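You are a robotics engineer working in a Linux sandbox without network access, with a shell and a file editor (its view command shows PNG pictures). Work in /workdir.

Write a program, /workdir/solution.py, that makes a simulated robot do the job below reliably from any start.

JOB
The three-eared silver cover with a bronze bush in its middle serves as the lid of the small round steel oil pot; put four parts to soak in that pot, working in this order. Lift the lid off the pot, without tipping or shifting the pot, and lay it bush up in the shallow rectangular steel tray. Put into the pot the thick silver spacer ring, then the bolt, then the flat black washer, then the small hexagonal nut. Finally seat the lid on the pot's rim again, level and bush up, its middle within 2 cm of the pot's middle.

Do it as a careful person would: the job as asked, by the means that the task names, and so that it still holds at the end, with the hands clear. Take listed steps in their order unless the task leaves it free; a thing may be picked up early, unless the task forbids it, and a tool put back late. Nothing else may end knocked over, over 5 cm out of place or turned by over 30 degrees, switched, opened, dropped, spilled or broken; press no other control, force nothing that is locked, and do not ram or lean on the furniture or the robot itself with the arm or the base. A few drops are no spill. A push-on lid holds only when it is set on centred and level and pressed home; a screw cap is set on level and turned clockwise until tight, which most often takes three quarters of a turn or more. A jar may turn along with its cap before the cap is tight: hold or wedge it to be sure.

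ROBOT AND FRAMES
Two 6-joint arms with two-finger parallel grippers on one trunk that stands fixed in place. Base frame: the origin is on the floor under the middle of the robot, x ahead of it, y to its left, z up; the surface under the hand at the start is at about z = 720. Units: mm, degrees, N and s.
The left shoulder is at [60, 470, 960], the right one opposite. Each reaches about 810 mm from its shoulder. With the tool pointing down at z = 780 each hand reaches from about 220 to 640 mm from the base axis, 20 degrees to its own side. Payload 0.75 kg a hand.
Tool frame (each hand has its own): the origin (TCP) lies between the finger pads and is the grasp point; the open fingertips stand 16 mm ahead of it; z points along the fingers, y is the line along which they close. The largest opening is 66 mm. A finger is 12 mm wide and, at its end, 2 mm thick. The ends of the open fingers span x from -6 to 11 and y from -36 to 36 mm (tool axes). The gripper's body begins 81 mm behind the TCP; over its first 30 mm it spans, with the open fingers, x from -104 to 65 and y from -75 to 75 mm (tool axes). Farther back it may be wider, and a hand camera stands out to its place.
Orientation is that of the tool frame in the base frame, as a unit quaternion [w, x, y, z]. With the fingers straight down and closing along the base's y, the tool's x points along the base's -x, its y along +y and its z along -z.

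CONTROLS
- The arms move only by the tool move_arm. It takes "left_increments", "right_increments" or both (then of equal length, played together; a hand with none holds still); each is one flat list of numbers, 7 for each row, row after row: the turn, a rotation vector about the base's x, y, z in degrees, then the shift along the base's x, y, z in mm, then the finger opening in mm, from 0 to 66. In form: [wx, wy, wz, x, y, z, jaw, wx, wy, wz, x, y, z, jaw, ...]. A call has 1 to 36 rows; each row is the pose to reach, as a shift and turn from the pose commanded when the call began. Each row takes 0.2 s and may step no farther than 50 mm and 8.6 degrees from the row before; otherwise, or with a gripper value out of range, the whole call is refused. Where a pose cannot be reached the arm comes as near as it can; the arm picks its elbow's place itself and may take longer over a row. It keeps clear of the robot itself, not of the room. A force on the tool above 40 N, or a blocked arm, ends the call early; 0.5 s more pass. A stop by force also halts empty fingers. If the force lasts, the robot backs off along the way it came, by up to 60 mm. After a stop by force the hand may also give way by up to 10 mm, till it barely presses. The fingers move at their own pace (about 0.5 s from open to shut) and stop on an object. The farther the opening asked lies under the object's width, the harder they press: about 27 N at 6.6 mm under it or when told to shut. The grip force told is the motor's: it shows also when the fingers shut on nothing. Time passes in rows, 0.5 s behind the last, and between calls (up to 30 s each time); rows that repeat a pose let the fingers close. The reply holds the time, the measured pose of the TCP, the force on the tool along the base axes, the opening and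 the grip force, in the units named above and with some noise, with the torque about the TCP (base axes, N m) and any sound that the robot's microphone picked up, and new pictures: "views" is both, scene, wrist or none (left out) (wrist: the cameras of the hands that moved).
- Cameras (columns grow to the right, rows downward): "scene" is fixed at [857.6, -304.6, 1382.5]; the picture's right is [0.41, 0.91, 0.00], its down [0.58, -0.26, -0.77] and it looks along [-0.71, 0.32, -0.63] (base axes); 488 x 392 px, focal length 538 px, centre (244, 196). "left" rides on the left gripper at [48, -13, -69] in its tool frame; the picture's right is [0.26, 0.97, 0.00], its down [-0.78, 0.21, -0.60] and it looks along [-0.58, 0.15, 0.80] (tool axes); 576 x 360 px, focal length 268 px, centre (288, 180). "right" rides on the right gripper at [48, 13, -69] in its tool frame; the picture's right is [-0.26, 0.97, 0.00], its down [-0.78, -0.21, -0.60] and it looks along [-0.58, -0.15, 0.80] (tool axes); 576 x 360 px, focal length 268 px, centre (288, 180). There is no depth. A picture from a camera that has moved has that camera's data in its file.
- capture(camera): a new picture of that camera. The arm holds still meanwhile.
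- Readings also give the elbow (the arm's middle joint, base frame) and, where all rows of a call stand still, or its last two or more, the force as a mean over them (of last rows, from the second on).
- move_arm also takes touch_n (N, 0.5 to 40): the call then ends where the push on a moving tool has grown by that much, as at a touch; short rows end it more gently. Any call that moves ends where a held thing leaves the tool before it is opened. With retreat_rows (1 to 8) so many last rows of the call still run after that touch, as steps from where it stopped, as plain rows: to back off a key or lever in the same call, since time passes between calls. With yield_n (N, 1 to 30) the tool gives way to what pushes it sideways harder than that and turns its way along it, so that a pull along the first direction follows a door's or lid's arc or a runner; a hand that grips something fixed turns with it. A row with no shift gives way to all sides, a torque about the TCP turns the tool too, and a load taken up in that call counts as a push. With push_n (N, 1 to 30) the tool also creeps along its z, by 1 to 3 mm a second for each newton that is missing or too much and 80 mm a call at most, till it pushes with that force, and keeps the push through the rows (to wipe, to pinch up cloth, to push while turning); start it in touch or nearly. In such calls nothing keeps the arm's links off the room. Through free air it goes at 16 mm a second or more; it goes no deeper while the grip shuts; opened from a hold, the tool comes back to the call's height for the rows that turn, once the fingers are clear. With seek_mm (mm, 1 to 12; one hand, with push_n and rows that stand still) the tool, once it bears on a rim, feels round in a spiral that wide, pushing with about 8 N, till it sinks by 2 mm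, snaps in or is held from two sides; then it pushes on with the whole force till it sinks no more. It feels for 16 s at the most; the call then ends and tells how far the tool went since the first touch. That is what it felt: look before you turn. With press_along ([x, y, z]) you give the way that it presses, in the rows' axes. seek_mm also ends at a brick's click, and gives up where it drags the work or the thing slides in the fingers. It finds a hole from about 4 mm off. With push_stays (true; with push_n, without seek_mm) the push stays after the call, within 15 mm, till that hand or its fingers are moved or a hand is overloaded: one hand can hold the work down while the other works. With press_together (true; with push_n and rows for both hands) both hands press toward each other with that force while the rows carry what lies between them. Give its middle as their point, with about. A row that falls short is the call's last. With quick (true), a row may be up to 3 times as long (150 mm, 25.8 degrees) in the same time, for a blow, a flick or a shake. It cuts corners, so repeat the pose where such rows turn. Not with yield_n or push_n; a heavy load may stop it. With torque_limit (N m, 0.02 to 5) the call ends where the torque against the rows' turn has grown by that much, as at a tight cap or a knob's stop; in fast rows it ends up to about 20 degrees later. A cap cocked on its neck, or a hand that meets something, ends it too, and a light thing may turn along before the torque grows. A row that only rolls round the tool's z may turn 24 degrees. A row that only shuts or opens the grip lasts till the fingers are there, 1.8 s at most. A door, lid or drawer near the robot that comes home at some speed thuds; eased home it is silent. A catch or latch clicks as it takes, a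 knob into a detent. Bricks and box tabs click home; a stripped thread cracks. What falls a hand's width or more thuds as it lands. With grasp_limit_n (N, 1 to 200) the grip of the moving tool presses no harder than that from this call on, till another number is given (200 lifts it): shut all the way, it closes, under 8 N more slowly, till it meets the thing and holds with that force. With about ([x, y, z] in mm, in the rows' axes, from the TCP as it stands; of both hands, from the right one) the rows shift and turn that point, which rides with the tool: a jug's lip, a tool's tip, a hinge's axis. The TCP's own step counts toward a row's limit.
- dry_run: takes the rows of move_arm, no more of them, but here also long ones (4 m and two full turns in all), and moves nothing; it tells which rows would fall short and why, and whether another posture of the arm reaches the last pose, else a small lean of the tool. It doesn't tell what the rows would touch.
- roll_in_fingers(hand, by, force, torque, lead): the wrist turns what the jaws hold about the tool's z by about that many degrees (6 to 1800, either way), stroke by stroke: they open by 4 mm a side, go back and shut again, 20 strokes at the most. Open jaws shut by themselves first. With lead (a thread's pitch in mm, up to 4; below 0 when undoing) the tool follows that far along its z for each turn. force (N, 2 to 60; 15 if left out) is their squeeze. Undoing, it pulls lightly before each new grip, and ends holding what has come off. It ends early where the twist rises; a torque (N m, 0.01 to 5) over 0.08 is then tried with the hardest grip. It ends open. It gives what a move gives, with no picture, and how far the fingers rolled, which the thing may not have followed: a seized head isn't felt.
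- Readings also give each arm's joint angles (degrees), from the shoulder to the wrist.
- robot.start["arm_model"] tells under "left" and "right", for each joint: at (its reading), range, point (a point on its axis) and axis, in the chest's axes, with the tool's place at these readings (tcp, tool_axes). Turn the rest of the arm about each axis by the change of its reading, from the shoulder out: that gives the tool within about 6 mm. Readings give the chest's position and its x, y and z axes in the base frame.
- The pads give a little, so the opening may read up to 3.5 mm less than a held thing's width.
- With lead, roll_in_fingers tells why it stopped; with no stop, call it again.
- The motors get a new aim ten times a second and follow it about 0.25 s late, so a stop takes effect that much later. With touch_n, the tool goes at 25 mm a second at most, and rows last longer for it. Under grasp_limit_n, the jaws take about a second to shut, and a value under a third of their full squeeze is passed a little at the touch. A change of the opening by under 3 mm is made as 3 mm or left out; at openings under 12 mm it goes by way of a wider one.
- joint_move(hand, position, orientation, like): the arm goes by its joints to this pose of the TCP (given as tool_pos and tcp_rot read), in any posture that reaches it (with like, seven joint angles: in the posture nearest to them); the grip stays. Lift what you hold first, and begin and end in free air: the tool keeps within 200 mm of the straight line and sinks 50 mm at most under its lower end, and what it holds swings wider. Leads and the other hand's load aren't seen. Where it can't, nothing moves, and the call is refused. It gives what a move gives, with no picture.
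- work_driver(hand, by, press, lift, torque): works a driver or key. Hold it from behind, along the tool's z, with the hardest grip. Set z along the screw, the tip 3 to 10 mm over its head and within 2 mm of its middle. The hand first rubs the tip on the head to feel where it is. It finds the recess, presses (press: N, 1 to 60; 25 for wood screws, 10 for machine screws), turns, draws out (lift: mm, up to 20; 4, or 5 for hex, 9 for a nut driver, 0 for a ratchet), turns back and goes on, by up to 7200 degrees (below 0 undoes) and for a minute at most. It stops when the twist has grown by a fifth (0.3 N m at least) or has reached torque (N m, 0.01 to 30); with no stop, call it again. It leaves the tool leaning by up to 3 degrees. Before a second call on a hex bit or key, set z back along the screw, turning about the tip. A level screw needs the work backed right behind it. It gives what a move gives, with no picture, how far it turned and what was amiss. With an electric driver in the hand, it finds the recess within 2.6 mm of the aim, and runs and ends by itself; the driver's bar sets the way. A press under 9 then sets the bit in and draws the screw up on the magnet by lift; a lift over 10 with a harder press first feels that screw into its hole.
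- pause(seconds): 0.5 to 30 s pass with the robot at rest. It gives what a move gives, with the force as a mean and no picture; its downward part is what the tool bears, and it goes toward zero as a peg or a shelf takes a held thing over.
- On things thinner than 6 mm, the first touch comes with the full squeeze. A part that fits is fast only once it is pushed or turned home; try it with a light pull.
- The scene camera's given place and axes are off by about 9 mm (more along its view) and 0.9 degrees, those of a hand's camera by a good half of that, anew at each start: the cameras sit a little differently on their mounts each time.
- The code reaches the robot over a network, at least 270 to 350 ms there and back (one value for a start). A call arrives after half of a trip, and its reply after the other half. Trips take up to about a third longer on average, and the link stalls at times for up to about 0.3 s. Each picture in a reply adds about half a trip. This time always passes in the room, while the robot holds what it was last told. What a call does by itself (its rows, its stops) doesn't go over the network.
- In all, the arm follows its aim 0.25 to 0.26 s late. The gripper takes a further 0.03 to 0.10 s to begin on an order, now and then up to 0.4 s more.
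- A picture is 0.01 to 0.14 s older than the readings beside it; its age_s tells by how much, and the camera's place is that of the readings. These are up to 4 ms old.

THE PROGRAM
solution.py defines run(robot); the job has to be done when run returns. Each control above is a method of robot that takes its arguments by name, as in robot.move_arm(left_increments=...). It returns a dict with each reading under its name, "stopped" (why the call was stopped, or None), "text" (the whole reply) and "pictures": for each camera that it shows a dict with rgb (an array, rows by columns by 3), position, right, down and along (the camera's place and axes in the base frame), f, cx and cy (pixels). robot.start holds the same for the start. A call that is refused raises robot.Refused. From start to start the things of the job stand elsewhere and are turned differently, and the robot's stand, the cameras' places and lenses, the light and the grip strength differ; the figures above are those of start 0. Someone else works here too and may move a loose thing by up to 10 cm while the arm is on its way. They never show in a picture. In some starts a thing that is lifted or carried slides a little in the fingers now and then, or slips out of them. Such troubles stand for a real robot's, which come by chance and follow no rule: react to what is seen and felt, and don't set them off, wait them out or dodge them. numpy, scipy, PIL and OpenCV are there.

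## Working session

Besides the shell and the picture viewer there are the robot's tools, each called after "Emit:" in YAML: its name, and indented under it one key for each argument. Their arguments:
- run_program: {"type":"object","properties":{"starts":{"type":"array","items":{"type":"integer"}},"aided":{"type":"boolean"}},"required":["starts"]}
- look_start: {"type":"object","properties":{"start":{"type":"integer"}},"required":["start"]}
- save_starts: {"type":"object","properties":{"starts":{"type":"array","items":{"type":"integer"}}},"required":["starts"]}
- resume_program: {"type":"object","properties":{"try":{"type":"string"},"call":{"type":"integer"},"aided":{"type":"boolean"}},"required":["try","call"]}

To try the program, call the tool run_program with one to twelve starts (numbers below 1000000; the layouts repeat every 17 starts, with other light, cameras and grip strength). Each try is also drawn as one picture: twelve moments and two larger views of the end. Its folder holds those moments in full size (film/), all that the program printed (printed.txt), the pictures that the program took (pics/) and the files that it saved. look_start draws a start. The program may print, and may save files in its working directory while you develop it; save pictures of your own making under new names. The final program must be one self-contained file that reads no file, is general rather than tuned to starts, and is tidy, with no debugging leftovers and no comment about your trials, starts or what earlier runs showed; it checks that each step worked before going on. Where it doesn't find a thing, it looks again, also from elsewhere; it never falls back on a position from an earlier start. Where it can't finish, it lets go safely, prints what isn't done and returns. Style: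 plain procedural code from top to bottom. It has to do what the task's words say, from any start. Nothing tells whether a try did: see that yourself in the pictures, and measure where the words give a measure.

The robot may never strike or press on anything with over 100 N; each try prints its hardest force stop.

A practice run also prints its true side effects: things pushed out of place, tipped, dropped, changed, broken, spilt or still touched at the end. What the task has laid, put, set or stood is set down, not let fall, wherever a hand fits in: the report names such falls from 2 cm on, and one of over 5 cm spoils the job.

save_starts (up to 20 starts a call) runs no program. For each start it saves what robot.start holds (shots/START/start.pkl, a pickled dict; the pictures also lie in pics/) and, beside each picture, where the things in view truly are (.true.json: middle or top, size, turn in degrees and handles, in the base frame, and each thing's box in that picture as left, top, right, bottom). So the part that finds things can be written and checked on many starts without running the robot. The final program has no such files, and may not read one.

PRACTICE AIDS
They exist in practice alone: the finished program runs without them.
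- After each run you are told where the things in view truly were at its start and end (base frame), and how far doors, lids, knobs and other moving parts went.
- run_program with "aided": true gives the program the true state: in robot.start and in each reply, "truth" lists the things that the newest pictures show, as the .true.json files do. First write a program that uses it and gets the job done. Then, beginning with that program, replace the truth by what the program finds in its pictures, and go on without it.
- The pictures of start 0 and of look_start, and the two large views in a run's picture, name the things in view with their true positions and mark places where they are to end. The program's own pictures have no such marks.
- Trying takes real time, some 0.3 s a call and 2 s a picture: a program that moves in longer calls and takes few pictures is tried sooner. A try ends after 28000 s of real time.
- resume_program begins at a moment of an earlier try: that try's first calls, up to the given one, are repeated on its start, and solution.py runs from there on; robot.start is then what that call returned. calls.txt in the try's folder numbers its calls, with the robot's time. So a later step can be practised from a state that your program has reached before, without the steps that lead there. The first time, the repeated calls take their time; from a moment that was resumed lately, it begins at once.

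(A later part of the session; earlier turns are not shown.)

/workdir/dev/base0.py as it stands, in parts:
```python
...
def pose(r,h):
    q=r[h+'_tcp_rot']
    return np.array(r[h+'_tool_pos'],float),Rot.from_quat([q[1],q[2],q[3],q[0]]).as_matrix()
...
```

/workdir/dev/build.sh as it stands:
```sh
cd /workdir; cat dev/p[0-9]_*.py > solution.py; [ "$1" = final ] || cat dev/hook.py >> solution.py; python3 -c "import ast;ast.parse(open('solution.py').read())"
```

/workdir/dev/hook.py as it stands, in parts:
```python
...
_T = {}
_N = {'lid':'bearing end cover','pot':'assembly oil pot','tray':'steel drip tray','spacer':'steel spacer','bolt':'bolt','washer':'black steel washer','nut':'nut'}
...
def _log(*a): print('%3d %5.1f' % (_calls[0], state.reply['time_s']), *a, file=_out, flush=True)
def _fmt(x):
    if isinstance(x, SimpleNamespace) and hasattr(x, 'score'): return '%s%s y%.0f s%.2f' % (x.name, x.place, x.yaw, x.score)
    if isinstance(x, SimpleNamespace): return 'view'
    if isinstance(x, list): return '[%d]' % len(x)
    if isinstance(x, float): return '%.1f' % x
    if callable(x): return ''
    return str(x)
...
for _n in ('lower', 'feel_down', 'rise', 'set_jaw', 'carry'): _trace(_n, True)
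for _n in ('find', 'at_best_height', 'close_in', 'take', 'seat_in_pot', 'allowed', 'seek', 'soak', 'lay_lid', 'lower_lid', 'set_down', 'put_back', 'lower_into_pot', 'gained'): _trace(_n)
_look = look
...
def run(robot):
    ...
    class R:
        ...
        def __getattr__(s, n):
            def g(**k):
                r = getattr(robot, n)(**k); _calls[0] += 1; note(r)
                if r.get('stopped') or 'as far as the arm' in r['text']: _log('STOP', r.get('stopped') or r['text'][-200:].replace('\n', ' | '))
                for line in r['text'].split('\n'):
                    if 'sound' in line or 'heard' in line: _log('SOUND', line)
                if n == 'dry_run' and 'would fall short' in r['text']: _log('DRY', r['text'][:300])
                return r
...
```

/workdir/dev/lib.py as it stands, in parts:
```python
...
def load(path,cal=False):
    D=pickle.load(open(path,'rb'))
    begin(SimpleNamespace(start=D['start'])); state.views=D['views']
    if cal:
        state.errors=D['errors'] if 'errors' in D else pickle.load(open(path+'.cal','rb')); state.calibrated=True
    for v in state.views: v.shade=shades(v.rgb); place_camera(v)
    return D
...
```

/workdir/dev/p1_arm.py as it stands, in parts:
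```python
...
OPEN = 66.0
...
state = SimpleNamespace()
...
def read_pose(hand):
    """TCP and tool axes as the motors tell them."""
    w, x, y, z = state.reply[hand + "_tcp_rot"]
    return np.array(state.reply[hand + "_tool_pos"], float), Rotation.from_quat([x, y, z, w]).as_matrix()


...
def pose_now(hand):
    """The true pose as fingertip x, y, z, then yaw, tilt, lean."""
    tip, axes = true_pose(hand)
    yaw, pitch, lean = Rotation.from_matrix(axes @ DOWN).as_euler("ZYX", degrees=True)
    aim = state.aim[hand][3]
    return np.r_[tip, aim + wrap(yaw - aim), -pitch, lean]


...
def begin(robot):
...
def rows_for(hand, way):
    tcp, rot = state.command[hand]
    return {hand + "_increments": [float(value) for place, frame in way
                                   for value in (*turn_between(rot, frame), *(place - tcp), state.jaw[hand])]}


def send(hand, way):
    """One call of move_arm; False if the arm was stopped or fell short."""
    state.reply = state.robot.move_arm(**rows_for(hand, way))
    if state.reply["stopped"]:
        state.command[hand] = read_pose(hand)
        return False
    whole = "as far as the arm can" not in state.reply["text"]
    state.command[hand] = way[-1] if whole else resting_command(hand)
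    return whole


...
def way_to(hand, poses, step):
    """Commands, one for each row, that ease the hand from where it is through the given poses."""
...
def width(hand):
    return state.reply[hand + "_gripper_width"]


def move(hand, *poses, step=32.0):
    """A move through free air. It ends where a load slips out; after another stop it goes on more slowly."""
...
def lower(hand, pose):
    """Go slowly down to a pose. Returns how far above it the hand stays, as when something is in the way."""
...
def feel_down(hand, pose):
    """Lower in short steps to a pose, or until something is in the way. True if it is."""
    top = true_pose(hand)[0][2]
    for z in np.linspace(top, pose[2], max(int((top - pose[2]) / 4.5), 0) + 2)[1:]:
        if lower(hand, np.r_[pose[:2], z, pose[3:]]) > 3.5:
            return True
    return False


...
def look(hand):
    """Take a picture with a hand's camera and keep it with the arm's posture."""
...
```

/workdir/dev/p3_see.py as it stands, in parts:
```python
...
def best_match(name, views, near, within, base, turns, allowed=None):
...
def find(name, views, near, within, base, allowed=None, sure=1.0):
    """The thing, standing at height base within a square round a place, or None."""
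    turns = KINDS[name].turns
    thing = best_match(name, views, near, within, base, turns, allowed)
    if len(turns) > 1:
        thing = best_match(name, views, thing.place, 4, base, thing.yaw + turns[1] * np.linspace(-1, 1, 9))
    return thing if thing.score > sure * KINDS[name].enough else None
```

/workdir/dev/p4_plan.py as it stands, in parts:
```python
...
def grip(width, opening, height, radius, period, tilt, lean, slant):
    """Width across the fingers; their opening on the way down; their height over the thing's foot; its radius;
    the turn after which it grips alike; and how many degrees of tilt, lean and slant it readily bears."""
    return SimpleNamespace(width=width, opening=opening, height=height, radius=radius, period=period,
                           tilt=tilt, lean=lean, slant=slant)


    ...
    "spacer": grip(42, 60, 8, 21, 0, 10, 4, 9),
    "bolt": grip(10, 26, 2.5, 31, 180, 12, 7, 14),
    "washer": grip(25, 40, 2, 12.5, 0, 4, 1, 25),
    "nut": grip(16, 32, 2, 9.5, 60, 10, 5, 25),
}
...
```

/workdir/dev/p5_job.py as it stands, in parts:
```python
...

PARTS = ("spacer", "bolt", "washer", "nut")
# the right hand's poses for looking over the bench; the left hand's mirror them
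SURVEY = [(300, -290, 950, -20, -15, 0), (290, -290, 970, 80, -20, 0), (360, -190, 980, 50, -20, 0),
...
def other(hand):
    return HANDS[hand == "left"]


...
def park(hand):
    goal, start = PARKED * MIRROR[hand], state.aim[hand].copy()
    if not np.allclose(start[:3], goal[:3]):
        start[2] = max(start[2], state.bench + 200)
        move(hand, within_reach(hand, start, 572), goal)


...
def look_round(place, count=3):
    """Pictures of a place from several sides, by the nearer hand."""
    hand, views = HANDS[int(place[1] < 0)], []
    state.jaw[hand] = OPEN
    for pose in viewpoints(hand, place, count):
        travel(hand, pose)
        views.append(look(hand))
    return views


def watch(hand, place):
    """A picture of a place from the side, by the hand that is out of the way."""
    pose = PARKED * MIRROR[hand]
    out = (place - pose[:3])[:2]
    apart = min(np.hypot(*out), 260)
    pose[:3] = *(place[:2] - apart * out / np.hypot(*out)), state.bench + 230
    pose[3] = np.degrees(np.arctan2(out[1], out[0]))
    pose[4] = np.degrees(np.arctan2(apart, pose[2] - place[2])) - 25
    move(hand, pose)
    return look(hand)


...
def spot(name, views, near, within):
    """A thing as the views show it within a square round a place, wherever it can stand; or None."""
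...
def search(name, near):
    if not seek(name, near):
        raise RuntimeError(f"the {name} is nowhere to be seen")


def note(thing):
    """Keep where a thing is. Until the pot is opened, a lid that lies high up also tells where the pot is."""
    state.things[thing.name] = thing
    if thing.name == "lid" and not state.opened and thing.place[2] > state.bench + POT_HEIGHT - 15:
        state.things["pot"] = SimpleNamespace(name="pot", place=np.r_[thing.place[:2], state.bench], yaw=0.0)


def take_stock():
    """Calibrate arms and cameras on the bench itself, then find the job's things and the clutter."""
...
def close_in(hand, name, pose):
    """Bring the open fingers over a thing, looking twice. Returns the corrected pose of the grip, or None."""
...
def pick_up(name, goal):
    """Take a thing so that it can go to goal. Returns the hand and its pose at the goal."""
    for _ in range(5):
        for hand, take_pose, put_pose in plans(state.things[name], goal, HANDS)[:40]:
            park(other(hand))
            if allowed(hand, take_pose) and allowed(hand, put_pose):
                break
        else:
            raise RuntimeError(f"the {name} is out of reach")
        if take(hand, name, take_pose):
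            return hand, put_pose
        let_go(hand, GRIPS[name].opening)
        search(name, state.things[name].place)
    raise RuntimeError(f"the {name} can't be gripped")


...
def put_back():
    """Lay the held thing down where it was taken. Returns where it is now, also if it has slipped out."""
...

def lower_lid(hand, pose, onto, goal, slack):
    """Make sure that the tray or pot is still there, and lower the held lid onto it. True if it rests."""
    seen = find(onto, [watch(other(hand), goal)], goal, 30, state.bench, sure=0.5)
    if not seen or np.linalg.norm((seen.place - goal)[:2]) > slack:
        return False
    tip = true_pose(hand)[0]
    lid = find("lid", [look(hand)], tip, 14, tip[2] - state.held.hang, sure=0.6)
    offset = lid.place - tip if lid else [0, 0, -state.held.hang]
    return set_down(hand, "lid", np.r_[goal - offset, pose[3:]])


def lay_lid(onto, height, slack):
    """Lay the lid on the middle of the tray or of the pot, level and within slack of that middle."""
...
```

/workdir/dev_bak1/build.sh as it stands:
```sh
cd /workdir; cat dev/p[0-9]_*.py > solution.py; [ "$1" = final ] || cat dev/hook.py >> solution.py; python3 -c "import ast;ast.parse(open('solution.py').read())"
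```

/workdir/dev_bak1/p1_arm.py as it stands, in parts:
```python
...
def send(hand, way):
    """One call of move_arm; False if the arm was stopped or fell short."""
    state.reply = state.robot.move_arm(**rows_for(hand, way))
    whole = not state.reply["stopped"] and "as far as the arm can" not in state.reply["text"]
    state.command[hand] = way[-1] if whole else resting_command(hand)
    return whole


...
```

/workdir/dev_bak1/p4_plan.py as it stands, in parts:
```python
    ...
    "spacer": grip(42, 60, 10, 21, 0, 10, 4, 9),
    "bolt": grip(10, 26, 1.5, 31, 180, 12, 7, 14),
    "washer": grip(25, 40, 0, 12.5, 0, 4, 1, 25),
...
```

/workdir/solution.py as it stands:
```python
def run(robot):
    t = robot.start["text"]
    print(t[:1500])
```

View /workdir/m.png

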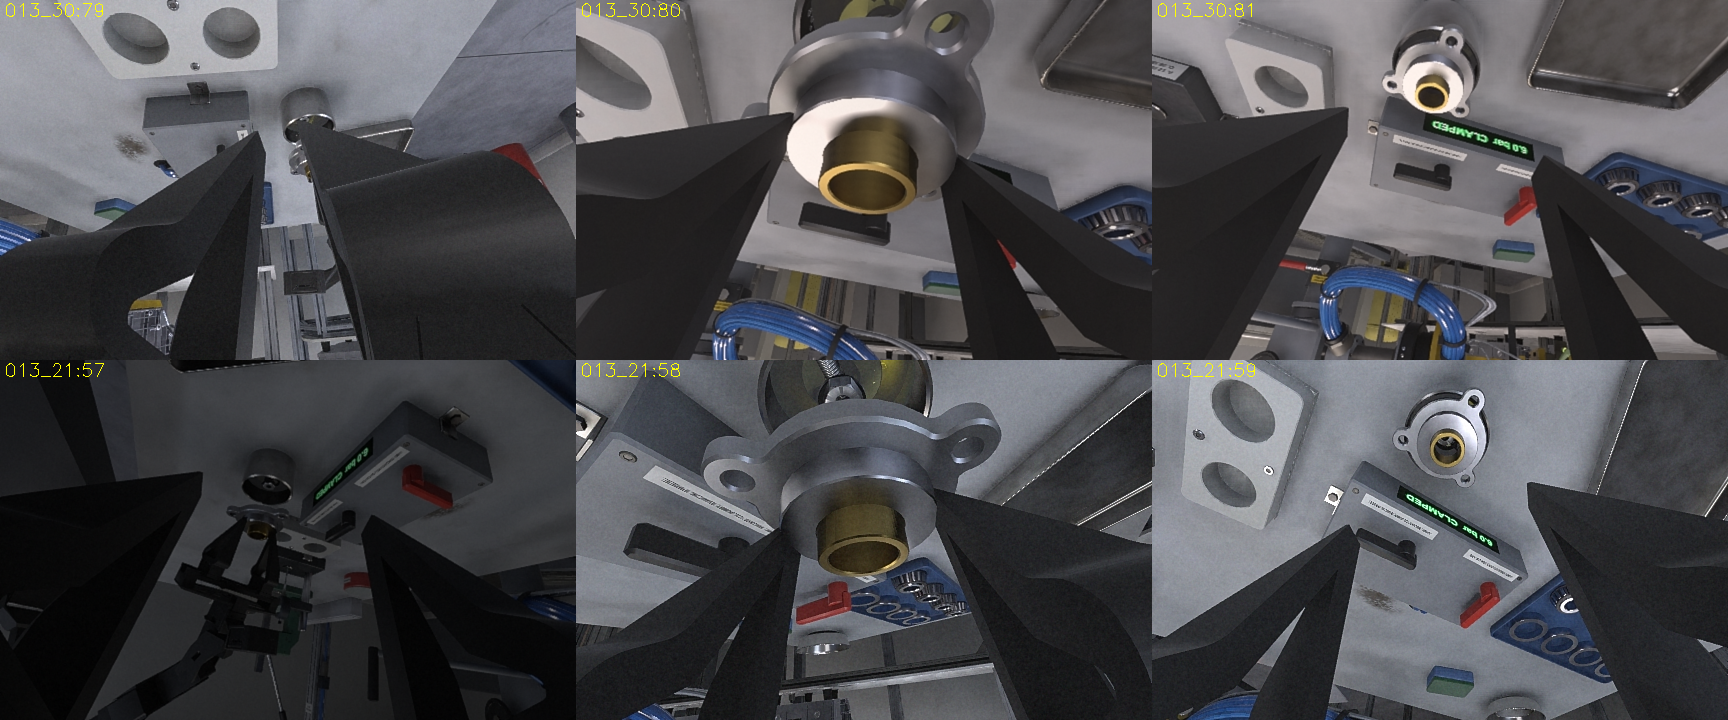

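```bash
cd /workdir && grep -A4 STOP runs/012_start2/trace.txt | cut -c1-150 | tail -4; python3 - <<'E'
s=open('dev/p1_arm.py').read()
s=s.replace('''    if state.reply["stopped"]:
        state.command[hand] = read_pose(hand)
        return False
    whole = "as far as the arm can" not in state.reply["text"]
''','''    whole = not state.reply["stopped"] and "as far as the arm can" not in state.reply["text"]
''')
s=s.replace("max(int((top - pose[2]) / 4.5), 0) + 2)[1:]:\n        if lower(hand, np.r_[pose[:2], z, pose[3:]]) > 3.5:","max(int((top - pose[2]) / 4), 0) + 2)[1:]:\n        if lower(hand, np.r_[pose[:2], z, pose[3:]]) > 4.5:")
open('dev/p1_arm.py','w').write(s)
s=open('dev/p4_plan.py').read()
s=s.replace('grip(10, 26, 2.5,','grip(10, 26, 1.5,').replace('grip(16, 32, 2,','grip(16, 32, 1.5,')
open('dev/p4_plan.py','w').write(s)
s=open('dev/p5_job.py').read()
s=s.replace('''    move(hand, pose)
    return look(hand)
''','''    state.jaw[hand] = OPEN
    move(hand, pose)
    view = look(hand)
    park(hand)
    return view


def still_there(name, view):
    """Whether a picture from the side shows the pot's rim, or the tray's rim or foot, where it is expected."""
    known = state.things[name]
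    if name == "pot":
        seen = find(name, [view], known.place, 30, state.bench, sure=0.5)
        return seen is not None and np.linalg.norm(seen.place - known.place) < 7
    return any(best_match(name, [view], known.place, 4, base, [known.yaw]).score > 0.17
               for base in (state.bench, state.bench - KINDS[name].height))
''')
s=s.replace('''def lower_lid(hand, pose, onto, goal, slack):''','''def lower_lid(hand, pose, onto, goal):''')
s=s.replace('''    seen = find(onto, [watch(other(hand), goal)], goal, 30, state.bench, sure=0.5)
    if not seen or np.linalg.norm((seen.place - goal)[:2]) > slack:
        return False
''','''    if not still_there(onto, watch(other(hand), goal)):
        return False
''')
s=s.replace("lower_lid(hand, pose, onto, goal, slack):","lower_lid(hand, pose, onto, goal):")
s=s.replace("range(5)","range(TRIES)").replace('PARTS = ("spacer", "bolt", "washer", "nut")','PARTS = ("spacer", "bolt", "washer", "nut")\nTRIES = 7')
open('dev/p5_job.py','w').write(s)
s=open('dev/hook.py').read()
s=s.replace("r.get('stopped') or r['text'][-200:].replace('\\n', ' | '))","r.get('stopped') or [l for l in r['text'].split('\\n') if 'as far as' in l])")
s=s.replace("'lower_lid', ","'lower_lid', 'still_there', ")
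open('dev/hook.py','w').write(s)
E
grep -n "range(TRIES)" dev/p*.py; bash dev/build.sh
```

```text
 87 220.7 carry right spacer [349.4   2.9 747.2 120.   -3.    0. ] 12.2 -> None miss [ 0.1 -2.5 -5.1] w 0.0 F [ -1.  -4. -10.]
 89 223.6 set_jaw right 60 -> None miss [ 0.8 -2.6 -3.5] w 59.7 F [ -8. -15.  -2.]
 90 226.4 rise right 50 -> None miss [ 0.7  0.3 -1.5] w 59.7 F [-3. -4. -9.]
 90 226.4 put_back right spacer [466.4 -59.2 729.5 189.9  -6.    0.1] -> [358.1  -4.  717.2] 
dev/p5_job.py:182:    for _ in range(TRIES):
dev/p5_job.py:242:    for _ in range(TRIES):
dev/p5_job.py:300:    for _ in range(TRIES):
```

Emit:
run_program:
  starts: [19,22,23,24,25,26,27,29]
  aided: true

```text
start 19: the program ran to its end; ended at 590 s after 249 calls; force stops 0; side effects: none; picture: runs/015_start19/film.png
truly, at the start (base frame, mm): bearing end cover middle [347.0, 0.0, 780.0], turned -90.0 degrees; steel drip tray top [287.0, 180.0, 723.0], turned -90.0 degrees; steel spacer middle [464.0, -62.0, 728.0], turned 50.0 degrees; assembly oil pot middle [347.0, 0.0, 745.0], turned -90.0 degrees; bolt middle [394.0, -272.0, 729.0], turned -15.0 degrees; black steel washer middle [261.0, 1.0, 721.0], turned -18.0 degrees; nut middle [303.0, -68.0, 724.0], turned -39.0 degrees; bronze bush middle [347.0, 0.0, 791.0], slid to 0.0 (shut 0.0, open 11.0); black clamp lever middle [530.0, -21.0, 794.0], turned to 0.0 degrees (shut 0.0, open 90.0); red air valve middle [546.0, 120.0, 794.0], turned to 90.0 degrees (shut 0.0, open 90.0); steel drip tray middle [287.0, 180.0, 732.0], turned -90.0 degrees; gauge plunger middle [590.0, -380.0, 801.0], slid to -0.0 (shut 0.0, open 37.0); gauge lifting lever middle [595.0, -424.0, 858.0], turned to -0.0 degrees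 (shut 0.0, open 60.0); taper roller bearing middle [457.0, 320.0, 735.0], turned 0.0 degrees; bearing outer ring middle [552.0, 318.0, 732.0], turned -90.0 degrees; taper roller bearing middle [457.0, 400.0, 735.0], turned -30.0 degrees
truly, at the end (base frame, mm): bearing end cover middle [350.0, -2.0, 780.0], turned -90.0 degrees; steel drip tray top [287.0, 180.0, 723.0], turned -90.0 degrees; assembly oil pot middle [347.0, 0.0, 745.0], turned -90.0 degrees; gauge power key middle [578.0, -380.0, 855.0], slid to -0.0 (shut 0.0, open 2.0); taper roller bearing middle [457.0, 320.0, 735.0], turned 0.0 degrees; taper roller bearing middle [457.0, 400.0, 735.0], turned -30.0 degrees; steel drip tray middle [287.0, 180.0, 732.0], turned -90.0 degrees; gauge lifting lever middle [595.0, -424.0, 858.0], turned to -0.0 degrees (shut 0.0, open 60.0); taper roller bearing middle [457.0, 480.0, 735.0], turned -60.0 degrees; gauge plunger middle [590.0, -380.0, 801.0], slid to -0.0 (shut 0.0, open 37.0); blue parts tray middle [507.0, 440.0, 729.0], turned -90.0 degrees; bearing outer ring middle [552.0, 318.0, 732.0], turned -90.0 degrees; bearing outer ring middle [552.0, 398.0, 732.0], turned -90.0 degrees; red air valve middle [546.0, 120.0, 794.0], turned to 90.0 degrees (shut 0.0, open 90.0); taper roller bearing middle [457.0, 560.0, 735.0], turned -90.0 degrees; bearing outer ring middle [552.0, 478.0, 732.0], turned -90.0 degrees
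truly, parts that move: bronze bush slides from 0 (shut) to 11 (open) mm: 0 at the start, 0 to 0 on the way, 0 at the end; black clamp lever turns from 0 (shut) to 90 (open) degrees: 0 at the start, 0 to 0 on the way, 0 at the end; red air valve turns from 0 (shut) to 90 (open) degrees: 90 at the start, 90 to 90 on the way, 90 at the end; gauge plunger slides from 0 (shut) to 37 (open) mm: -0 at the start, -0 to -0 on the way, -0 at the end; gauge lifting lever turns from 0 (shut) to 60 (open) degrees: -0 at the start, -0 to -0 on the way, -0 at the end; gauge power key slides from 0 (shut) to 2 (open) mm: -0 at the start, -0 to -0 on the way, -0 at the end
The four parts are in the pot and the lid is back on it.

start 22: the program ran to its end; ended at 589 s after 254 calls; force stops 0; side effects: none; picture: runs/015_start22/film.png
truly, at the start (base frame, mm): bearing end cover middle [400.0, -50.0, 780.0], turned -90.0 degrees; steel drip tray top [413.0, 115.0, 723.0], turned 90.0 degrees; steel spacer middle [337.0, -269.0, 728.0], turned -81.0 degrees; assembly oil pot middle [400.0, -50.0, 745.0], turned -90.0 degrees; bolt middle [269.0, -332.0, 729.0], turned 179.0 degrees; black steel washer middle [256.0, -268.0, 721.0], turned -46.0 degrees; nut middle [309.0, -67.0, 724.0], turned -131.0 degrees; gauge power key middle [628.0, -430.0, 855.0], slid to -0.0 (shut 0.0, open 2.0); gauge lifting lever middle [645.0, -474.0, 858.0], turned to -0.0 degrees (shut 0.0, open 60.0); gauge plunger middle [640.0, -430.0, 801.0], slid to -0.0 (shut 0.0, open 37.0); bronze bush middle [400.0, -50.0, 791.0], slid to 0.0 (shut 0.0, open 11.0); steel drip tray middle [413.0, 115.0, 732.0], turned 90.0 degrees; black clamp lever middle [580.0, -71.0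, 794.0], turned to 0.0 degrees (shut 0.0, open 90.0); red air valve middle [596.0, 70.0, 794.0], turned to 90.0 degrees (shut 0.0, open 90.0)
truly, at the end (base frame, mm): bearing end cover middle [404.0, -52.0, 780.0], turned -86.0 degrees; steel drip tray top [413.0, 115.0, 723.0], turned 90.0 degrees; assembly oil pot middle [401.0, -50.0, 745.0], turned -90.0 degrees; bolt middle [404.0, -46.0, 747.0], turned -150.0 degrees; black steel washer middle [402.0, -47.0, 751.0], turned -38.0 degrees; nut middle [402.0, -48.0, 756.0], turned -150.0 degrees; taper roller bearing middle [510.0, 350.0, 735.0], turned -30.0 degrees; taper roller bearing middle [510.0, 270.0, 735.0], turned 0.0 degrees; taper roller bearing middle [510.0, 430.0, 735.0], turned -60.0 degrees; gauge power key middle [628.0, -430.0, 855.0], slid to -0.0 (shut 0.0, open 2.0); bronze bush middle [404.0, -52.0, 791.0], slid to 0.0 (shut 0.0, open 11.0); steel drip tray middle [413.0, 115.0, 732.0], turned 90.0 degrees; blue parts tray middle [560.0, 390.0, 729.0], turned -90.0 degrees; gauge lifting lever middle [645.0, -474.0, 858.0], turned to -0.0 degrees (shut 0.0, open 60.0); gauge plunger middle [640.0, -430.0, 801.0], slid to -0.0 (shut 0.0, open 37.0); bearing outer ring middle [605.0, 348.0, 732.0], turned -90.0 degrees
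truly, parts that move: gauge power key slides from 0 (shut) to 2 (open) mm: -0 at the start, -0 to -0 on the way, -0 at the end; gauge lifting lever turns from 0 (shut) to 60 (open) degrees: -0 at the start, -0 to -0 on the way, -0 at the end; gauge plunger slides from 0 (shut) to 37 (open) mm: -0 at the start, -0 to -0 on the way, -0 at the end; bronze bush slides from 0 (shut) to 11 (open) mm: 0 at the start, 0 to 0 on the way, 0 at the end; black clamp lever turns from 0 (shut) to 90 (open) degrees: 0 at the start, 0 to 0 on the way, 0 at the end; red air valve turns from 0 (shut) to 90 (open) degrees: 90 at the start, 90 to 90 on the way, 90 at the end; bolts drawer slides from 0 (shut) to 360 (open) mm: 0 at the start, 0 to 0 on the way, 0 at the end; plugs drawer slides from 0 (shut) to 360 (open) mm: 0 at the start, 0 to 0 on the way, 0 at the end
The four parts are in the pot and the lid is back on it.

start 23: the program ran to its end; ended at 561 s after 247 calls; force stops 0; side effects: none; picture: runs/015_start23/film.png
truly, at the start (base frame, mm): bearing end cover middle [400.0, -25.0, 780.0], turned -90.0 degrees; steel drip tray top [312.0, 297.0, 723.0], turned -155.0 degrees; steel spacer middle [338.0, -146.0, 728.0], turned -140.0 degrees; assembly oil pot middle [400.0, -25.0, 745.0], turned -90.0 degrees; bolt middle [381.0, -338.0, 729.0], turned 72.0 degrees; black steel washer middle [268.0, -85.0, 721.0], turned 139.0 degrees; nut middle [356.0, 40.0, 724.0], turned 79.0 degrees; bronze bush middle [400.0, -25.0, 791.0], slid to 0.0 (shut 0.0, open 11.0); red air valve middle [546.0, 120.0, 794.0], turned to 90.0 degrees (shut 0.0, open 90.0); black clamp lever middle [530.0, -21.0, 794.0], turned to 0.0 degrees (shut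 0.0, open 90.0); steel drip tray middle [312.0, 297.0, 732.0], turned -155.0 degrees; taper roller bearing middle [510.0, 295.0, 735.0], turned 0.0 degrees; gauge power key middle [578.0, -380.0, 855.0], slid to -0.0 (shut 0.0, open 2.0); gauge lifting lever middle [595.0, -424.0, 858.0], turned to -0.0 degrees (shut 0.0, open 60.0); gauge plunger middle [590.0, -380.0, 801.0], slid to -0.0 (shut 0.0, open 37.0); bearing outer ring middle [605.0, 293.0, 732.0], turned -90.0 degrees
truly, at the end (base frame, mm): bearing end cover middle [400.0, -26.0, 780.0], turned -83.0 degrees; steel drip tray top [312.0, 297.0, 723.0], turned -155.0 degrees; assembly oil pot middle [400.0, -25.0, 745.0], turned -90.0 degrees; steel drip tray middle [312.0, 297.0, 732.0], turned -155.0 degrees; gauge power key middle [578.0, -380.0, 855.0], slid to -0.0 (shut 0.0, open 2.0); gauge lifting lever middle [595.0, -424.0, 858.0], turned to -0.0 degrees (shut 0.0, open 60.0); gauge plunger middle [590.0, -380.0, 801.0], slid to -0.0 (shut 0.0, open 37.0); red air valve middle [546.0, 120.0, 794.0], turned to 90.0 degrees (shut 0.0, open 90.0); blue parts tray middle [560.0, 415.0, 729.0], turned -90.0 degrees; bronze bush middle [400.0, -26.0, 791.0], slid to 0.0 (shut 0.0, open 11.0); black clamp lever middle [530.0, -21.0, 794.0], turned to 0.0 degrees (shut 0.0, open 90.0)
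truly, parts that move: bronze bush slides from 0 (shut) to 11 (open) mm: 0 at the start, 0 to 0 on the way, 0 at the end; red air valve turns from 0 (shut) to 90 (open) degrees: 90 at the start, 90 to 90 on the way, 90 at the end; black clamp lever turns from 0 (shut) to 90 (open) degrees: 0 at the start, 0 to 0 on the way, 0 at the end; gauge power key slides from 0 (shut) to 2 (open) mm: -0 at the start, -0 to -0 on the way, -0 at the end; gauge lifting lever turns from 0 (shut) to 60 (open) degrees: -0 at the start, -0 to -0 on the way, -0 at the end; gauge plunger slides from 0 (shut) to 37 (open) mm: -0 at the start, -0 to -0 on the way, -0 at the end; plugs drawer slides from 0 (shut) to 360 (open) mm: 0 at the start, 0 to 0 on the way, 0 at the end; bolts drawer slides from 0 (shut) to 360 (open) mm: 0 at the start, 0 to 0 on the way, 0 at the end
The four parts are in the pot and the lid is back on it.

start 24: the program ran to its end; ended at 587 s after 256 calls; force stops 0; side effects: none; picture: runs/015_start24/film.png
truly, at the start (base frame, mm): bearing end cover middle [328.0, 0.0, 780.0], turned -90.0 degrees; steel drip tray top [261.0, 190.0, 723.0], turned 3.0 degrees; steel spacer middle [402.0, -217.0, 728.0], turned -142.0 degrees; assembly oil pot middle [328.0, 0.0, 745.0], turned -90.0 degrees; bolt middle [233.0, -226.0, 729.0], turned -119.0 degrees; black steel washer middle [290.0, -188.0, 721.0], turned -60.0 degrees; nut middle [266.0, -97.0, 724.0], turned 9.0 degrees; gauge power key middle [578.0, -380.0, 855.0], slid to -0.0 (shut 0.0, open 2.0); gauge lifting lever middle [595.0, -424.0, 858.0], turned to -0.0 degrees (shut 0.0, open 60.0); gauge plunger middle [590.0, -380.0, 801.0], slid to -0.0 (shut 0.0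, open 37.0); bronze bush middle [328.0, 0.0, 791.0], slid to 0.0 (shut 0.0, open 11.0); black clamp lever middle [530.0, -21.0, 794.0], turned to 0.0 degrees (shut 0.0, open 90.0); steel drip tray middle [261.0, 190.0, 732.0], turned 3.0 degrees; red air valve middle [546.0, 120.0, 794.0], turned to 90.0 degrees (shut 0.0, open 90.0); taper roller bearing middle [438.0, 320.0, 735.0], turned 0.0 degrees
truly, at the end (base frame, mm): bearing end cover middle [330.0, -4.0, 780.0], turned -87.0 degrees; steel drip tray top [261.0, 190.0, 723.0], turned 3.0 degrees; assembly oil pot middle [329.0, -1.0, 745.0], turned -90.0 degrees; taper roller bearing middle [438.0, 320.0, 735.0], turned 0.0 degrees; gauge power key middle [578.0, -380.0, 855.0], slid to -0.0 (shut 0.0, open 2.0); steel drip tray middle [261.0, 190.0, 732.0], turned 3.0 degrees; gauge lifting lever middle [595.0, -424.0, 858.0], turned to -0.0 degrees (shut 0.0, open 60.0); gauge plunger middle [590.0, -380.0, 801.0], slid to -0.0 (shut 0.0, open 37.0); blue parts tray middle [488.0, 440.0, 729.0], turned -90.0 degrees; red air valve middle [546.0, 120.0, 794.0], turned to 90.0 degrees (shut 0.0, open 90.0); bronze bush middle [330.0, -4.0, 791.0], slid to 0.0 (shut 0.0, open 11.0); black clamp lever middle [530.0, -21.0, 794.0], turned to 0.0 degrees (shut 0.0, open 90.0)
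truly, parts that move: gauge power key slides from 0 (shut) to 2 (open) mm: -0 at the start, -0 to -0 on the way, -0 at the end; gauge lifting lever turns from 0 (shut) to 60 (open) degrees: -0 at the start, -0 to -0 on the way, -0 at the end; gauge plunger slides from 0 (shut) to 37 (open) mm: -0 at the start, -0 to -0 on the way, -0 at the end; bronze bush slides from 0 (shut) to 11 (open) mm: 0 at the start, 0 to 0 on the way, 0 at the end; black clamp lever turns from 0 (shut) to 90 (open) degrees: 0 at the start, 0 to 0 on the way, 0 at the end; red air valve turns from 0 (shut) to 90 (open) degrees: 90 at the start, 90 to 90 on the way, 90 at the end; bolts drawer slides from 0 (shut) to 360 (open) mm: 0 at the start, 0 to 0 on the way, 0 at the end
The four parts are in the pot and the lid is back on it.

start 25: the program ran to its end; ended at 533 s after 237 calls; force stops 0; side effects: none; picture: runs/015_start25/film.png
truly, at the start (base frame, mm): bearing end cover middle [334.0, 50.0, 780.0], turned -90.0 degrees; steel drip tray top [274.0, 230.0, 723.0], turned -90.0 degrees; steel spacer middle [315.0, -75.0, 728.0], turned -30.0 degrees; assembly oil pot middle [334.0, 50.0, 745.0], turned -90.0 degrees; bolt middle [365.0, -169.0, 729.0], turned 144.0 degrees; black steel washer middle [267.0, 45.0, 721.0], turned -82.0 degrees; nut middle [256.0, 112.0, 724.0], turned -119.0 degrees; red air valve middle [546.0, 170.0, 794.0], turned to 90.0 degrees (shut 0.0, open 90.0); bronze bush middle [334.0, 50.0, 791.0], slid to 0.0 (shut 0.0, open 11.0); steel drip tray middle [274.0, 230.0, 732.0], turned -90.0 degrees; black clamp lever middle [530.0, 29.0, 794.0], turned to 0.0 degrees (shut 0.0, open 90.0); taper roller bearing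 middle [444.0, 370.0, 735.0], turned 0.0 degrees; bearing outer ring middle [539.0, 368.0, 732.0], turned -90.0 degrees; taper roller bearing middle [444.0, 450.0, 735.0], turned -30.0 degrees; bearing outer ring middle [539.0, 448.0, 732.0], turned -90.0 degrees; blue parts tray middle [494.0, 490.0, 729.0], turned -90.0 degrees
truly, at the end (base frame, mm): bearing end cover middle [335.0, 49.0, 780.0], turned -86.0 degrees; steel drip tray top [274.0, 230.0, 723.0], turned -90.0 degrees; assembly oil pot middle [335.0, 49.0, 745.0], turned -90.0 degrees; gauge power key middle [578.0, -330.0, 855.0], slid to -0.0 (shut 0.0, open 2.0); steel drip tray middle [274.0, 230.0, 732.0], turned -90.0 degrees; taper roller bearing middle [444.0, 370.0, 735.0], turned 0.0 degrees; gauge lifting lever middle [595.0, -374.0, 858.0], turned to -0.0 degrees (shut 0.0, open 60.0); taper roller bearing middle [444.0, 450.0, 735.0], turned -30.0 degrees; gauge plunger middle [590.0, -330.0, 801.0], slid to -0.0 (shut 0.0, open 37.0); red air valve middle [546.0, 170.0, 794.0], turned to 90.0 degrees (shut 0.0, open 90.0); bearing outer ring middle [539.0, 368.0, 732.0], turned -90.0 degrees; bronze bush middle [335.0, 49.0, 791.0], slid to 0.0 (shut 0.0, open 11.0); taper roller bearing middle [444.0, 530.0, 735.0], turned -60.0 degrees; blue parts tray middle [494.0, 490.0, 729.0], turned -90.0 degrees; bearing outer ring middle [539.0, 448.0, 732.0], turned -90.0 degrees; bearing outer ring middle [539.0, 528.0, 732.0], turned -90.0 degrees
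truly, parts that move: red air valve turns from 0 (shut) to 90 (open) degrees: 90 at the start, 90 to 90 on the way, 90 at the end; bronze bush slides from 0 (shut) to 11 (open) mm: 0 at the start, 0 to 0 on the way, 0 at the end; black clamp lever turns from 0 (shut) to 90 (open) degrees: 0 at the start, 0 to 0 on the way, 0 at the end; gauge plunger slides from 0 (shut) to 37 (open) mm: -0 at the start, -0 to -0 on the way, -0 at the end; gauge power key slides from 0 (shut) to 2 (open) mm: -0 at the start, -0 to -0 on the way, -0 at the end; gauge lifting lever turns from 0 (shut) to 60 (open) degrees: -0 at the start, -0 to -0 on the way, -0 at the end; bolts drawer slides from 0 (shut) to 360 (open) mm: 0 at the start, 0 to 0 on the way, 0 at the end
The four parts are in the pot and the lid is back on it.

start 26: the program ran to its end; ended at 553 s after 247 calls; force stops 0; side effects: none; picture: runs/015_start26/film.png
truly, at the start (base frame, mm): bearing end cover middle [400.0, -61.0, 780.0], turned -90.0 degrees; steel drip tray top [290.0, 119.0, 723.0], turned -109.0 degrees; steel spacer middle [353.0, -157.0, 728.0], turned 48.0 degrees; assembly oil pot middle [400.0, -61.0, 745.0], turned -90.0 degrees; bolt middle [379.0, -245.0, 729.0], turned 67.0 degrees; black steel washer middle [280.0, -286.0, 721.0], turned 22.0 degrees; nut middle [275.0, -97.0, 724.0], turned -141.0 degrees; bronze bush middle [400.0, -61.0, 791.0], slid to 0.0 (shut 0.0, open 11.0); steel drip tray middle [290.0, 119.0, 732.0], turned -109.0 degrees; gauge power key middle [578.0, -380.0, 855.0], slid to -0.0 (shut 0.0, open 2.0); black clamp lever middle [530.0, -21.0, 794.0], turned to 0.0 degrees (shut 0.0, open 90.0); red air valve middle [546.0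, 120.0, 794.0], turned to 90.0 degrees (shut 0.0, open 90.0); gauge lifting lever middle [595.0, -424.0, 858.0], turned to -0.0 degrees (shut 0.0, open 60.0); gauge plunger middle [590.0, -380.0, 801.0], slid to -0.0 (shut 0.0, open 37.0); taper roller bearing middle [510.0, 259.0, 735.0], turned 0.0 degrees
truly, at the end (base frame, mm): bearing end cover middle [404.0, -56.0, 780.0], turned -97.0 degrees; steel drip tray top [290.0, 119.0, 723.0], turned -109.0 degrees; assembly oil pot middle [401.0, -61.0, 745.0], turned -91.0 degrees; bolt middle [402.0, -62.0, 747.0], turned 91.0 degrees; black steel washer middle [404.0, -63.0, 751.0], turned 54.0 degrees; nut middle [403.0, -62.0, 756.0], turned -149.0 degrees; gauge power key middle [578.0, -380.0, 855.0], slid to -0.0 (shut 0.0, open 2.0); gauge lifting lever middle [595.0, -424.0, 858.0], turned to -0.0 degrees (shut 0.0, open 60.0); gauge plunger middle [590.0, -380.0, 801.0], slid to -0.0 (shut 0.0, open 37.0); steel drip tray middle [290.0, 119.0, 732.0], turned -109.0 degrees; bronze bush middle [404.0, -56.0, 791.0], slid to 0.0 (shut 0.0, open 11.0); blue parts tray middle [560.0, 379.0, 729.0], turned -90.0 degrees; red air valve middle [546.0, 120.0, 794.0], turned to 90.0 degrees (shut 0.0, open 90.0); bearing outer ring middle [605.0, 257.0, 732.0], turned -90.0 degrees; black clamp lever middle [530.0, -21.0, 794.0], turned to 0.0 degrees (shut 0.0, open 90.0)
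truly, parts that move: bronze bush slides from 0 (shut) to 11 (open) mm: 0 at the start, 0 to 0 on the way, 0 at the end; gauge power key slides from 0 (shut) to 2 (open) mm: -0 at the start, -0 to -0 on the way, -0 at the end; black clamp lever turns from 0 (shut) to 90 (open) degrees: 0 at the start, 0 to 0 on the way, 0 at the end; red air valve turns from 0 (shut) to 90 (open) degrees: 90 at the start, 90 to 90 on the way, 90 at the end; gauge lifting lever turns from 0 (shut) to 60 (open) degrees: -0 at the start, -0 to -0 on the way, -0 at the end; gauge plunger slides from 0 (shut) to 37 (open) mm: -0 at the start, -0 to -0 on the way, -0 at the end; bolts drawer slides from 0 (shut) to 360 (open) mm: 0 at the start, 0 to 0 on the way, 0 at the end; plugs drawer slides from 0 (shut) to 360 (open) mm: 0 at the start, 0 to 0 on the way, 0 at the end
The four parts are in the pot and the lid is back on it.

start 27: the program ran to its end; ended at 534 s after 241 calls; force stops 0; side effects: none; picture: runs/015_start27/film.png
truly, at the start (base frame, mm): bearing end cover middle [490.0, 50.0, 780.0], turned -90.0 degrees; steel drip tray top [419.0, 252.0, 723.0], turned -88.0 degrees; steel spacer middle [357.0, -92.0, 728.0], turned 5.0 degrees; assembly oil pot middle [490.0, 50.0, 745.0], turned -90.0 degrees; bolt middle [412.0, -280.0, 729.0], turned 12.0 degrees; black steel washer middle [354.0, -2.0, 721.0], turned 162.0 degrees; nut middle [387.0, 76.0, 724.0], turned -100.0 degrees; bronze bush middle [490.0, 50.0, 791.0], slid to 0.0 (shut 0.0, open 11.0); steel drip tray middle [419.0, 252.0, 732.0], turned -88.0 degrees; black clamp lever middle [680.0, 29.0, 794.0], turned to 0.0 degrees (shut 0.0, open 90.0); red air valve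 middle [696.0, 170.0, 794.0], turned to 90.0 degrees (shut 0.0, open 90.0); plugs drawer middle [486.0, 230.0, 597.0], slid to 0.0 (shut 0.0, open 360.0); taper roller bearing middle [600.0, 370.0, 735.0], turned 0.0 degrees
truly, at the end (base frame, mm): bearing end cover middle [495.0, 46.0, 780.0], turned -90.0 degrees; steel drip tray top [419.0, 252.0, 723.0], turned -88.0 degrees; assembly oil pot middle [490.0, 50.0, 745.0], turned -90.0 degrees; bolt middle [487.0, 48.0, 747.0], turned 49.0 degrees; steel drip tray middle [419.0, 252.0, 732.0], turned -88.0 degrees; bronze bush middle [495.0, 46.0, 791.0], slid to 0.0 (shut 0.0, open 11.0); gauge power key middle [728.0, -330.0, 855.0], slid to -0.0 (shut 0.0, open 2.0); bolts drawer middle [486.0, -270.0, 597.0], slid to 0.0 (shut 0.0, open 360.0); gauge lifting lever middle [745.0, -374.0, 858.0], turned to -0.0 degrees (shut 0.0, open 60.0); red air valve middle [696.0, 170.0, 794.0], turned to 90.0 degrees (shut 0.0, open 90.0)
truly, parts that move: bronze bush slides from 0 (shut) to 11 (open) mm: 0 at the start, 0 to 0 on the way, 0 at the end; black clamp lever turns from 0 (shut) to 90 (open) degrees: 0 at the start, 0 to 0 on the way, 0 at the end; red air valve turns from 0 (shut) to 90 (open) degrees: 90 at the start, 90 to 90 on the way, 90 at the end; plugs drawer slides from 0 (shut) to 360 (open) mm: 0 at the start, 0 to 0 on the way, 0 at the end; bolts drawer slides from 0 (shut) to 360 (open) mm: 0 at the start, 0 to 0 on the way, 0 at the end; gauge power key slides from 0 (shut) to 2 (open) mm: -0 at the start, -0 to -0 on the way, -0 at the end; gauge plunger slides from 0 (shut) to 37 (open) mm: -0 at the start, -0 to -0 on the way, -0 at the end; gauge lifting lever turns from 0 (shut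) to 60 (open) degrees: -0 at the start, -0 to -0 on the way, -0 at the end
The four parts are in the pot and the lid is back on it.

start 29: the program ran to its end; ended at 568 s after 245 calls; force stops 0; side effects: none; picture: runs/015_start29/film.png
truly, at the start (base frame, mm): bearing end cover middle [400.0, -50.0, 780.0], turned -90.0 degrees; steel drip tray top [320.0, 248.0, 723.0], turned 173.0 degrees; steel spacer middle [529.0, -179.0, 728.0], turned 159.0 degrees; assembly oil pot middle [400.0, -50.0, 745.0], turned -90.0 degrees; bolt middle [283.0, -133.0, 729.0], turned -47.0 degrees; black steel washer middle [255.0, -244.0, 721.0], turned -4.0 degrees; nut middle [334.0, -131.0, 724.0], turned -124.0 degrees; bronze bush middle [400.0, -50.0, 791.0], slid to 0.0 (shut 0.0, open 11.0); steel drip tray middle [320.0, 248.0, 732.0], turned 173.0 degrees; red air valve middle [596.0, 70.0, 794.0], turned to 90.0 degrees (shut 0.0, open 90.0); taper roller bearing middle [510.0, 270.0, 735.0], turned 0.0 degrees; black clamp lever middle [580.0, -71.0, 794.0], turned to 0.0 degrees (shut 0.0, open 90.0); taper roller bearing middle [510.0, 350.0, 735.0], turned -30.0 degrees; gauge power key middle [628.0, -430.0, 855.0], slid to -0.0 (shut 0.0, open 2.0); bearing outer ring middle [605.0, 268.0, 732.0], turned -90.0 degrees; gauge lifting lever middle [645.0, -474.0, 858.0], turned to -0.0 degrees (shut 0.0, open 60.0)
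truly, at the end (base frame, mm): bearing end cover middle [399.0, -48.0, 780.0], turned -91.0 degrees; steel drip tray top [320.0, 248.0, 723.0], turned 173.0 degrees; assembly oil pot middle [400.0, -50.0, 745.0], turned -90.0 degrees; bolt middle [403.0, -43.0, 747.0], turned 19.0 degrees; nut middle [404.0, -62.0, 746.0], turned -129.0 degrees; steel drip tray middle [320.0, 248.0, 732.0], turned 173.0 degrees; taper roller bearing middle [510.0, 350.0, 735.0], turned -30.0 degrees; taper roller bearing middle [510.0, 270.0, 735.0], turned 0.0 degrees; gauge power key middle [628.0, -430.0, 855.0], slid to -0.0 (shut 0.0, open 2.0); bronze bush middle [399.0, -48.0, 791.0], slid to 0.0 (shut 0.0, open 11.0); blue parts tray middle [560.0, 390.0, 729.0], turned -90.0 degrees; gauge lifting lever middle [645.0, -474.0, 858.0], turned to -0.0 degrees (shut 0.0, open 60.0); gauge plunger middle [640.0, -430.0, 801.0], slid to -0.0 (shut 0.0, open 37.0); black clamp lever middle [580.0, -71.0, 794.0], turned to 0.0 degrees (shut 0.0, open 90.0); red air valve middle [596.0, 70.0, 794.0], turned to 90.0 degrees (shut 0.0, open 90.0)
truly, parts that move: bronze bush slides from 0 (shut) to 11 (open) mm: 0 at the start, 0 to 0 on the way, 0 at the end; red air valve turns from 0 (shut) to 90 (open) degrees: 90 at the start, 90 to 90 on the way, 90 at the end; black clamp lever turns from 0 (shut) to 90 (open) degrees: 0 at the start, 0 to 0 on the way, 0 at the end; gauge power key slides from 0 (shut) to 2 (open) mm: -0 at the start, -0 to -0 on the way, -0 at the end; gauge lifting lever turns from 0 (shut) to 60 (open) degrees: -0 at the start, -0 to -0 on the way, -0 at the end; bolts drawer slides from 0 (shut) to 360 (open) mm: 0 at the start, 0 to 0 on the way, 0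 at the end; plugs drawer slides from 0 (shut) to 360 (open) mm: 0 at the start, 0 to 0 on the way, 0 at the end; gauge plunger slides from 0 (shut) to 37 (open) mm: -0 at the start, -0 to -0 on the way, -0 at the end
The four parts are in the pot and the lid is back on it.
```

```bash
cd /workdir; cat > dev/audit.py <<'E'
import sys,re,glob,pickle,numpy as np
N={'lid':'bearing end cover','pot':'assembly oil pot','tray':'steel drip tray','spacer':'steel spacer','bolt':'bolt','washer':'black steel washer','nut':'nut'}
for d in sorted(glob.glob('/workdir/runs/%s_start*'%sys.argv[1]),key=lambda s:int(s.split('start')[1])):
    D=pickle.load(open(d+'/log.pkl','rb')); T=D['truth']; L=open(d+'/trace.txt').read().split('\n')
    pot=np.array(T[N['pot']]['centre']); lid=np.array(T[N['lid']]['centre'])
    s='%-5s lid off %.0f dz %.0f tilt %d |'%(d.split('start')[1],np.hypot(*(lid-pot)[:2]),lid[2]-pot[2]-35,T[N['lid']]['tilt'])
    for n in ('spacer','bolt','washer','nut'):
        c=np.array(T[N[n]]['centre']); zs=[];rel=None
        for l in L:
            m=re.search(r'(truth|MOVED) %s \[[-\d.]+, [-\d.]+, ([\d.]+)\]'%N[n],l)
            if m: zs.append(float(m[2]))
            if 'lower_into_pot' in l and ' %s '%n in l and 'True' in l: rel=zs[-1]
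        s+=' %s r%.0f z%.0f fall %s |'%(n[0],np.hypot(*(c-pot)[:2]),c[2],'%.0f'%(rel-c[2]) if rel else '-')
    print(s,'slips',sum('left the tool' in l for l in L),'t',L[-2][4:10])
    for l in L:
        if re.search(r'STOP|SOUND|close_in.*None|(take|still_there|set_down|seek|lower_into_pot) .*-> False',l): print('     ',l[:135])
        m=re.search(r'MOVED (.*?) \[(.*?)\].*from \[(.*?)\], hand (\d+)',l)
        if m:
            a,b=eval(m[2]),eval(m[3])
            if np.hypot(a[0]-pot[0],a[1]-pot[1])>37 or m[1] in (N['lid'],N['pot']): print('     ',l[:135])
E
python3 dev/audit.py 015; python3 dev/audit.py 013 | grep -E "^(21|30)"
```

```text
19    lid off 4 dz 0 tilt 0 | s r6 z732 fall 19 | b r2 z746 fall 3 | w r2 z751 fall 0 | n r1 z756 fall 1 | slips 0 t 582.6 
22    lid off 4 dz 0 tilt 0 | s r2 z732 fall 23 | b r5 z747 fall 0 | w r3 z751 fall 0 | n r2 z756 fall 0 | slips 0 t 582.2 
       83 219.6    MOVED steel spacer [391.0, -270.0, 728.0] yaw -69.0 tilt 0 from [337.0, -269.0, 728.0], hand 69 away
       84 221.9 close_in right spacer [ 337.5 -268.   730.2   30.     0.     0. ] -> None 
       84 221.9 take right spacer [ 337.5 -268.   730.2   30.     0.     0. ] -> False 
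23    lid off 1 dz 0 tilt 0 | s r5 z732 fall 20 | b r3 z747 fall 3 | w r5 z750 fall 1 | n r15 z749 fall 7 | slips 0 t 555.1 
24    lid off 3 dz 0 tilt 0 | s r2 z732 fall 15 | b r3 z746 fall 3 | w r24 z735 fall 16 | n r7 z749 fall 7 | slips 0 t 579.9 
       82 217.8    MOVED steel spacer [326.0, -257.0, 728.0] yaw -131.0 tilt 0 from [402.0, -217.0, 728.0], hand 69 away
       83 220.1 close_in right spacer [ 405.  -218.4  725.9   20.     3.     0. ] -> None 
       83 220.1 take right spacer [ 405.  -218.4  725.6   20.     3.     0. ] -> False 
25    lid off 0 dz 0 tilt 0 | s r4 z732 fall 21 | b r3 z748 fall 19 | w r28 z734 fall 20 | n r13 z749 fall 7 | slips 0 t 526.9 
26    lid off 6 dz 0 tilt 0 | s r1 z732 fall 21 | b r1 z747 fall 3 | w r4 z751 fall 0 | n r2 z756 fall 0 | slips 0 t 547.0 
27    lid off 6 dz 0 tilt 0 | s r6 z732 fall 24 | b r4 z747 fall 4 | w r5 z747 fall 4 | n r13 z747 fall 10 | slips 0 t 528.4 
29    lid off 2 dz 0 tilt 0 | s r4 z732 fall 20 | b r8 z747 fall 1 | w r13 z741 fall 10 | n r13 z746 fall 8 | slips 0 t 561.1 
21    lid off 1 dz 0 tilt 0 | s r1 z732 fall 23 | b r6 z746 fall 2 | w r5 z751 fall 0 | n r2 z756 fall 0 | slips 0 t 537.6 
30    lid off 4 dz 0 tilt 0 | s r10 z732 fall 36 | b r18 z731 fall 39 | w r5 z741 fall 4 | n r6 z746 fall 2 | slips 3 t 704.8 
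```

```bash
cd /workdir && bash dev/build.sh final && cp solution.py good_v1.py
cat > dev/drop.py <<'E'

# ---- development only: deliberate drops
_rng = np.random.default_rng()
def _drop(hand, name, pose, dist, clear=22):
    """carry, but open the fingers once the tool has gone dist mm"""
    start, end = state.aim[hand].copy(), pose.copy()
    start[2] = end[2] = state.bench + POT_HEIGHT + clear + state.held.hang
    way = way_to(hand, np.array([start, end]), 22)
    gone = np.cumsum([0] + [np.linalg.norm(b[0] - a[0]) for a, b in zip(way, way[1:])])
    k = min(int(np.searchsorted(gone, dist)), len(way) - 3, 30)
    rows = np.array(rows_for(hand, way[:k + 3])[hand + '_increments']).reshape(-1, 7)
    rows[k:, 6] = min(width(hand) + 14, 66)
    state.reply = state.robot.move_arm(**{hand + '_increments': rows.ravel().tolist()})
    state.command[hand] = way[k + 2]
    state.aim[hand] = pose_now(hand)
    send(hand, [state.command[hand]] * 4)
    _log('DROP', name, 'after', round(float(gone[k])))
def _tag(views, tag):
    for v in views: v.tag = tag
def _experiment(robot):
    begin(robot)
    state.bench, state.things, state.opened, state.held, state.pot_seen_at = BENCH, {}, False, None, np.zeros(3)
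    take_stock()
    for name in ('nut', 'spacer', 'washer', 'bolt'):
        for i in range({'nut': 4, 'spacer': 3, 'washer': 2, 'bolt': 2}[name]):
            try:
                home = state.things[name].place
                away = home[:2] - state.things['pot'].place[:2]
                hand, pose = pick_up(name, state.things['pot'].place + [0, 0, 20])
                if np.hypot(*away) < 150: pose[:2] = home[:2] + 120 * (np.array([360, -200]) - home[:2]) / np.hypot(*(np.array([360, -200]) - home[:2]))
                _drop(hand, name, pose, _rng.uniform(30, 100))
                place = put_back()
                views = look_round(place); _tag(views, 'drop ' + name)
                thing = spot(name, views, place, 130)
                t = _T[_N[name]]
                _log('RESULT', name, t['centre'], 'tilt', t['tilt'], 'found', _fmt(thing))
                if not thing: break
                note(thing)
            except RuntimeError as e:
                _log('RESULT', name, e); break
    for i in range(4):
        hand, pose = pick_up('lid', state.things['tray'].place + [0, 0, FLOOR])
        state.opened = True
        _drop(hand, 'lid', pose, _rng.uniform(15, 75))
        place = put_back()
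        views = look_round(place, 4); _tag(views, 'drop lid')
        thing = spot('lid', views[:3], place, 130)
        t = _T[_N['lid']]
        _log('RESULT lid', t['centre'], 'tilt', t['tilt'], 'bush', _T['bronze bush']['centre'], 'pot', _T[_N['pot']]['centre'], 'found', _fmt(thing))
        if t['tilt'] > 5 or not thing: break
        note(thing)
        lay_lid('pot', POT_HEIGHT, 7)
_run = _experiment
E
bash dev/build.sh && cat dev/drop.py >> solution.py
```

```text
(no output)
```

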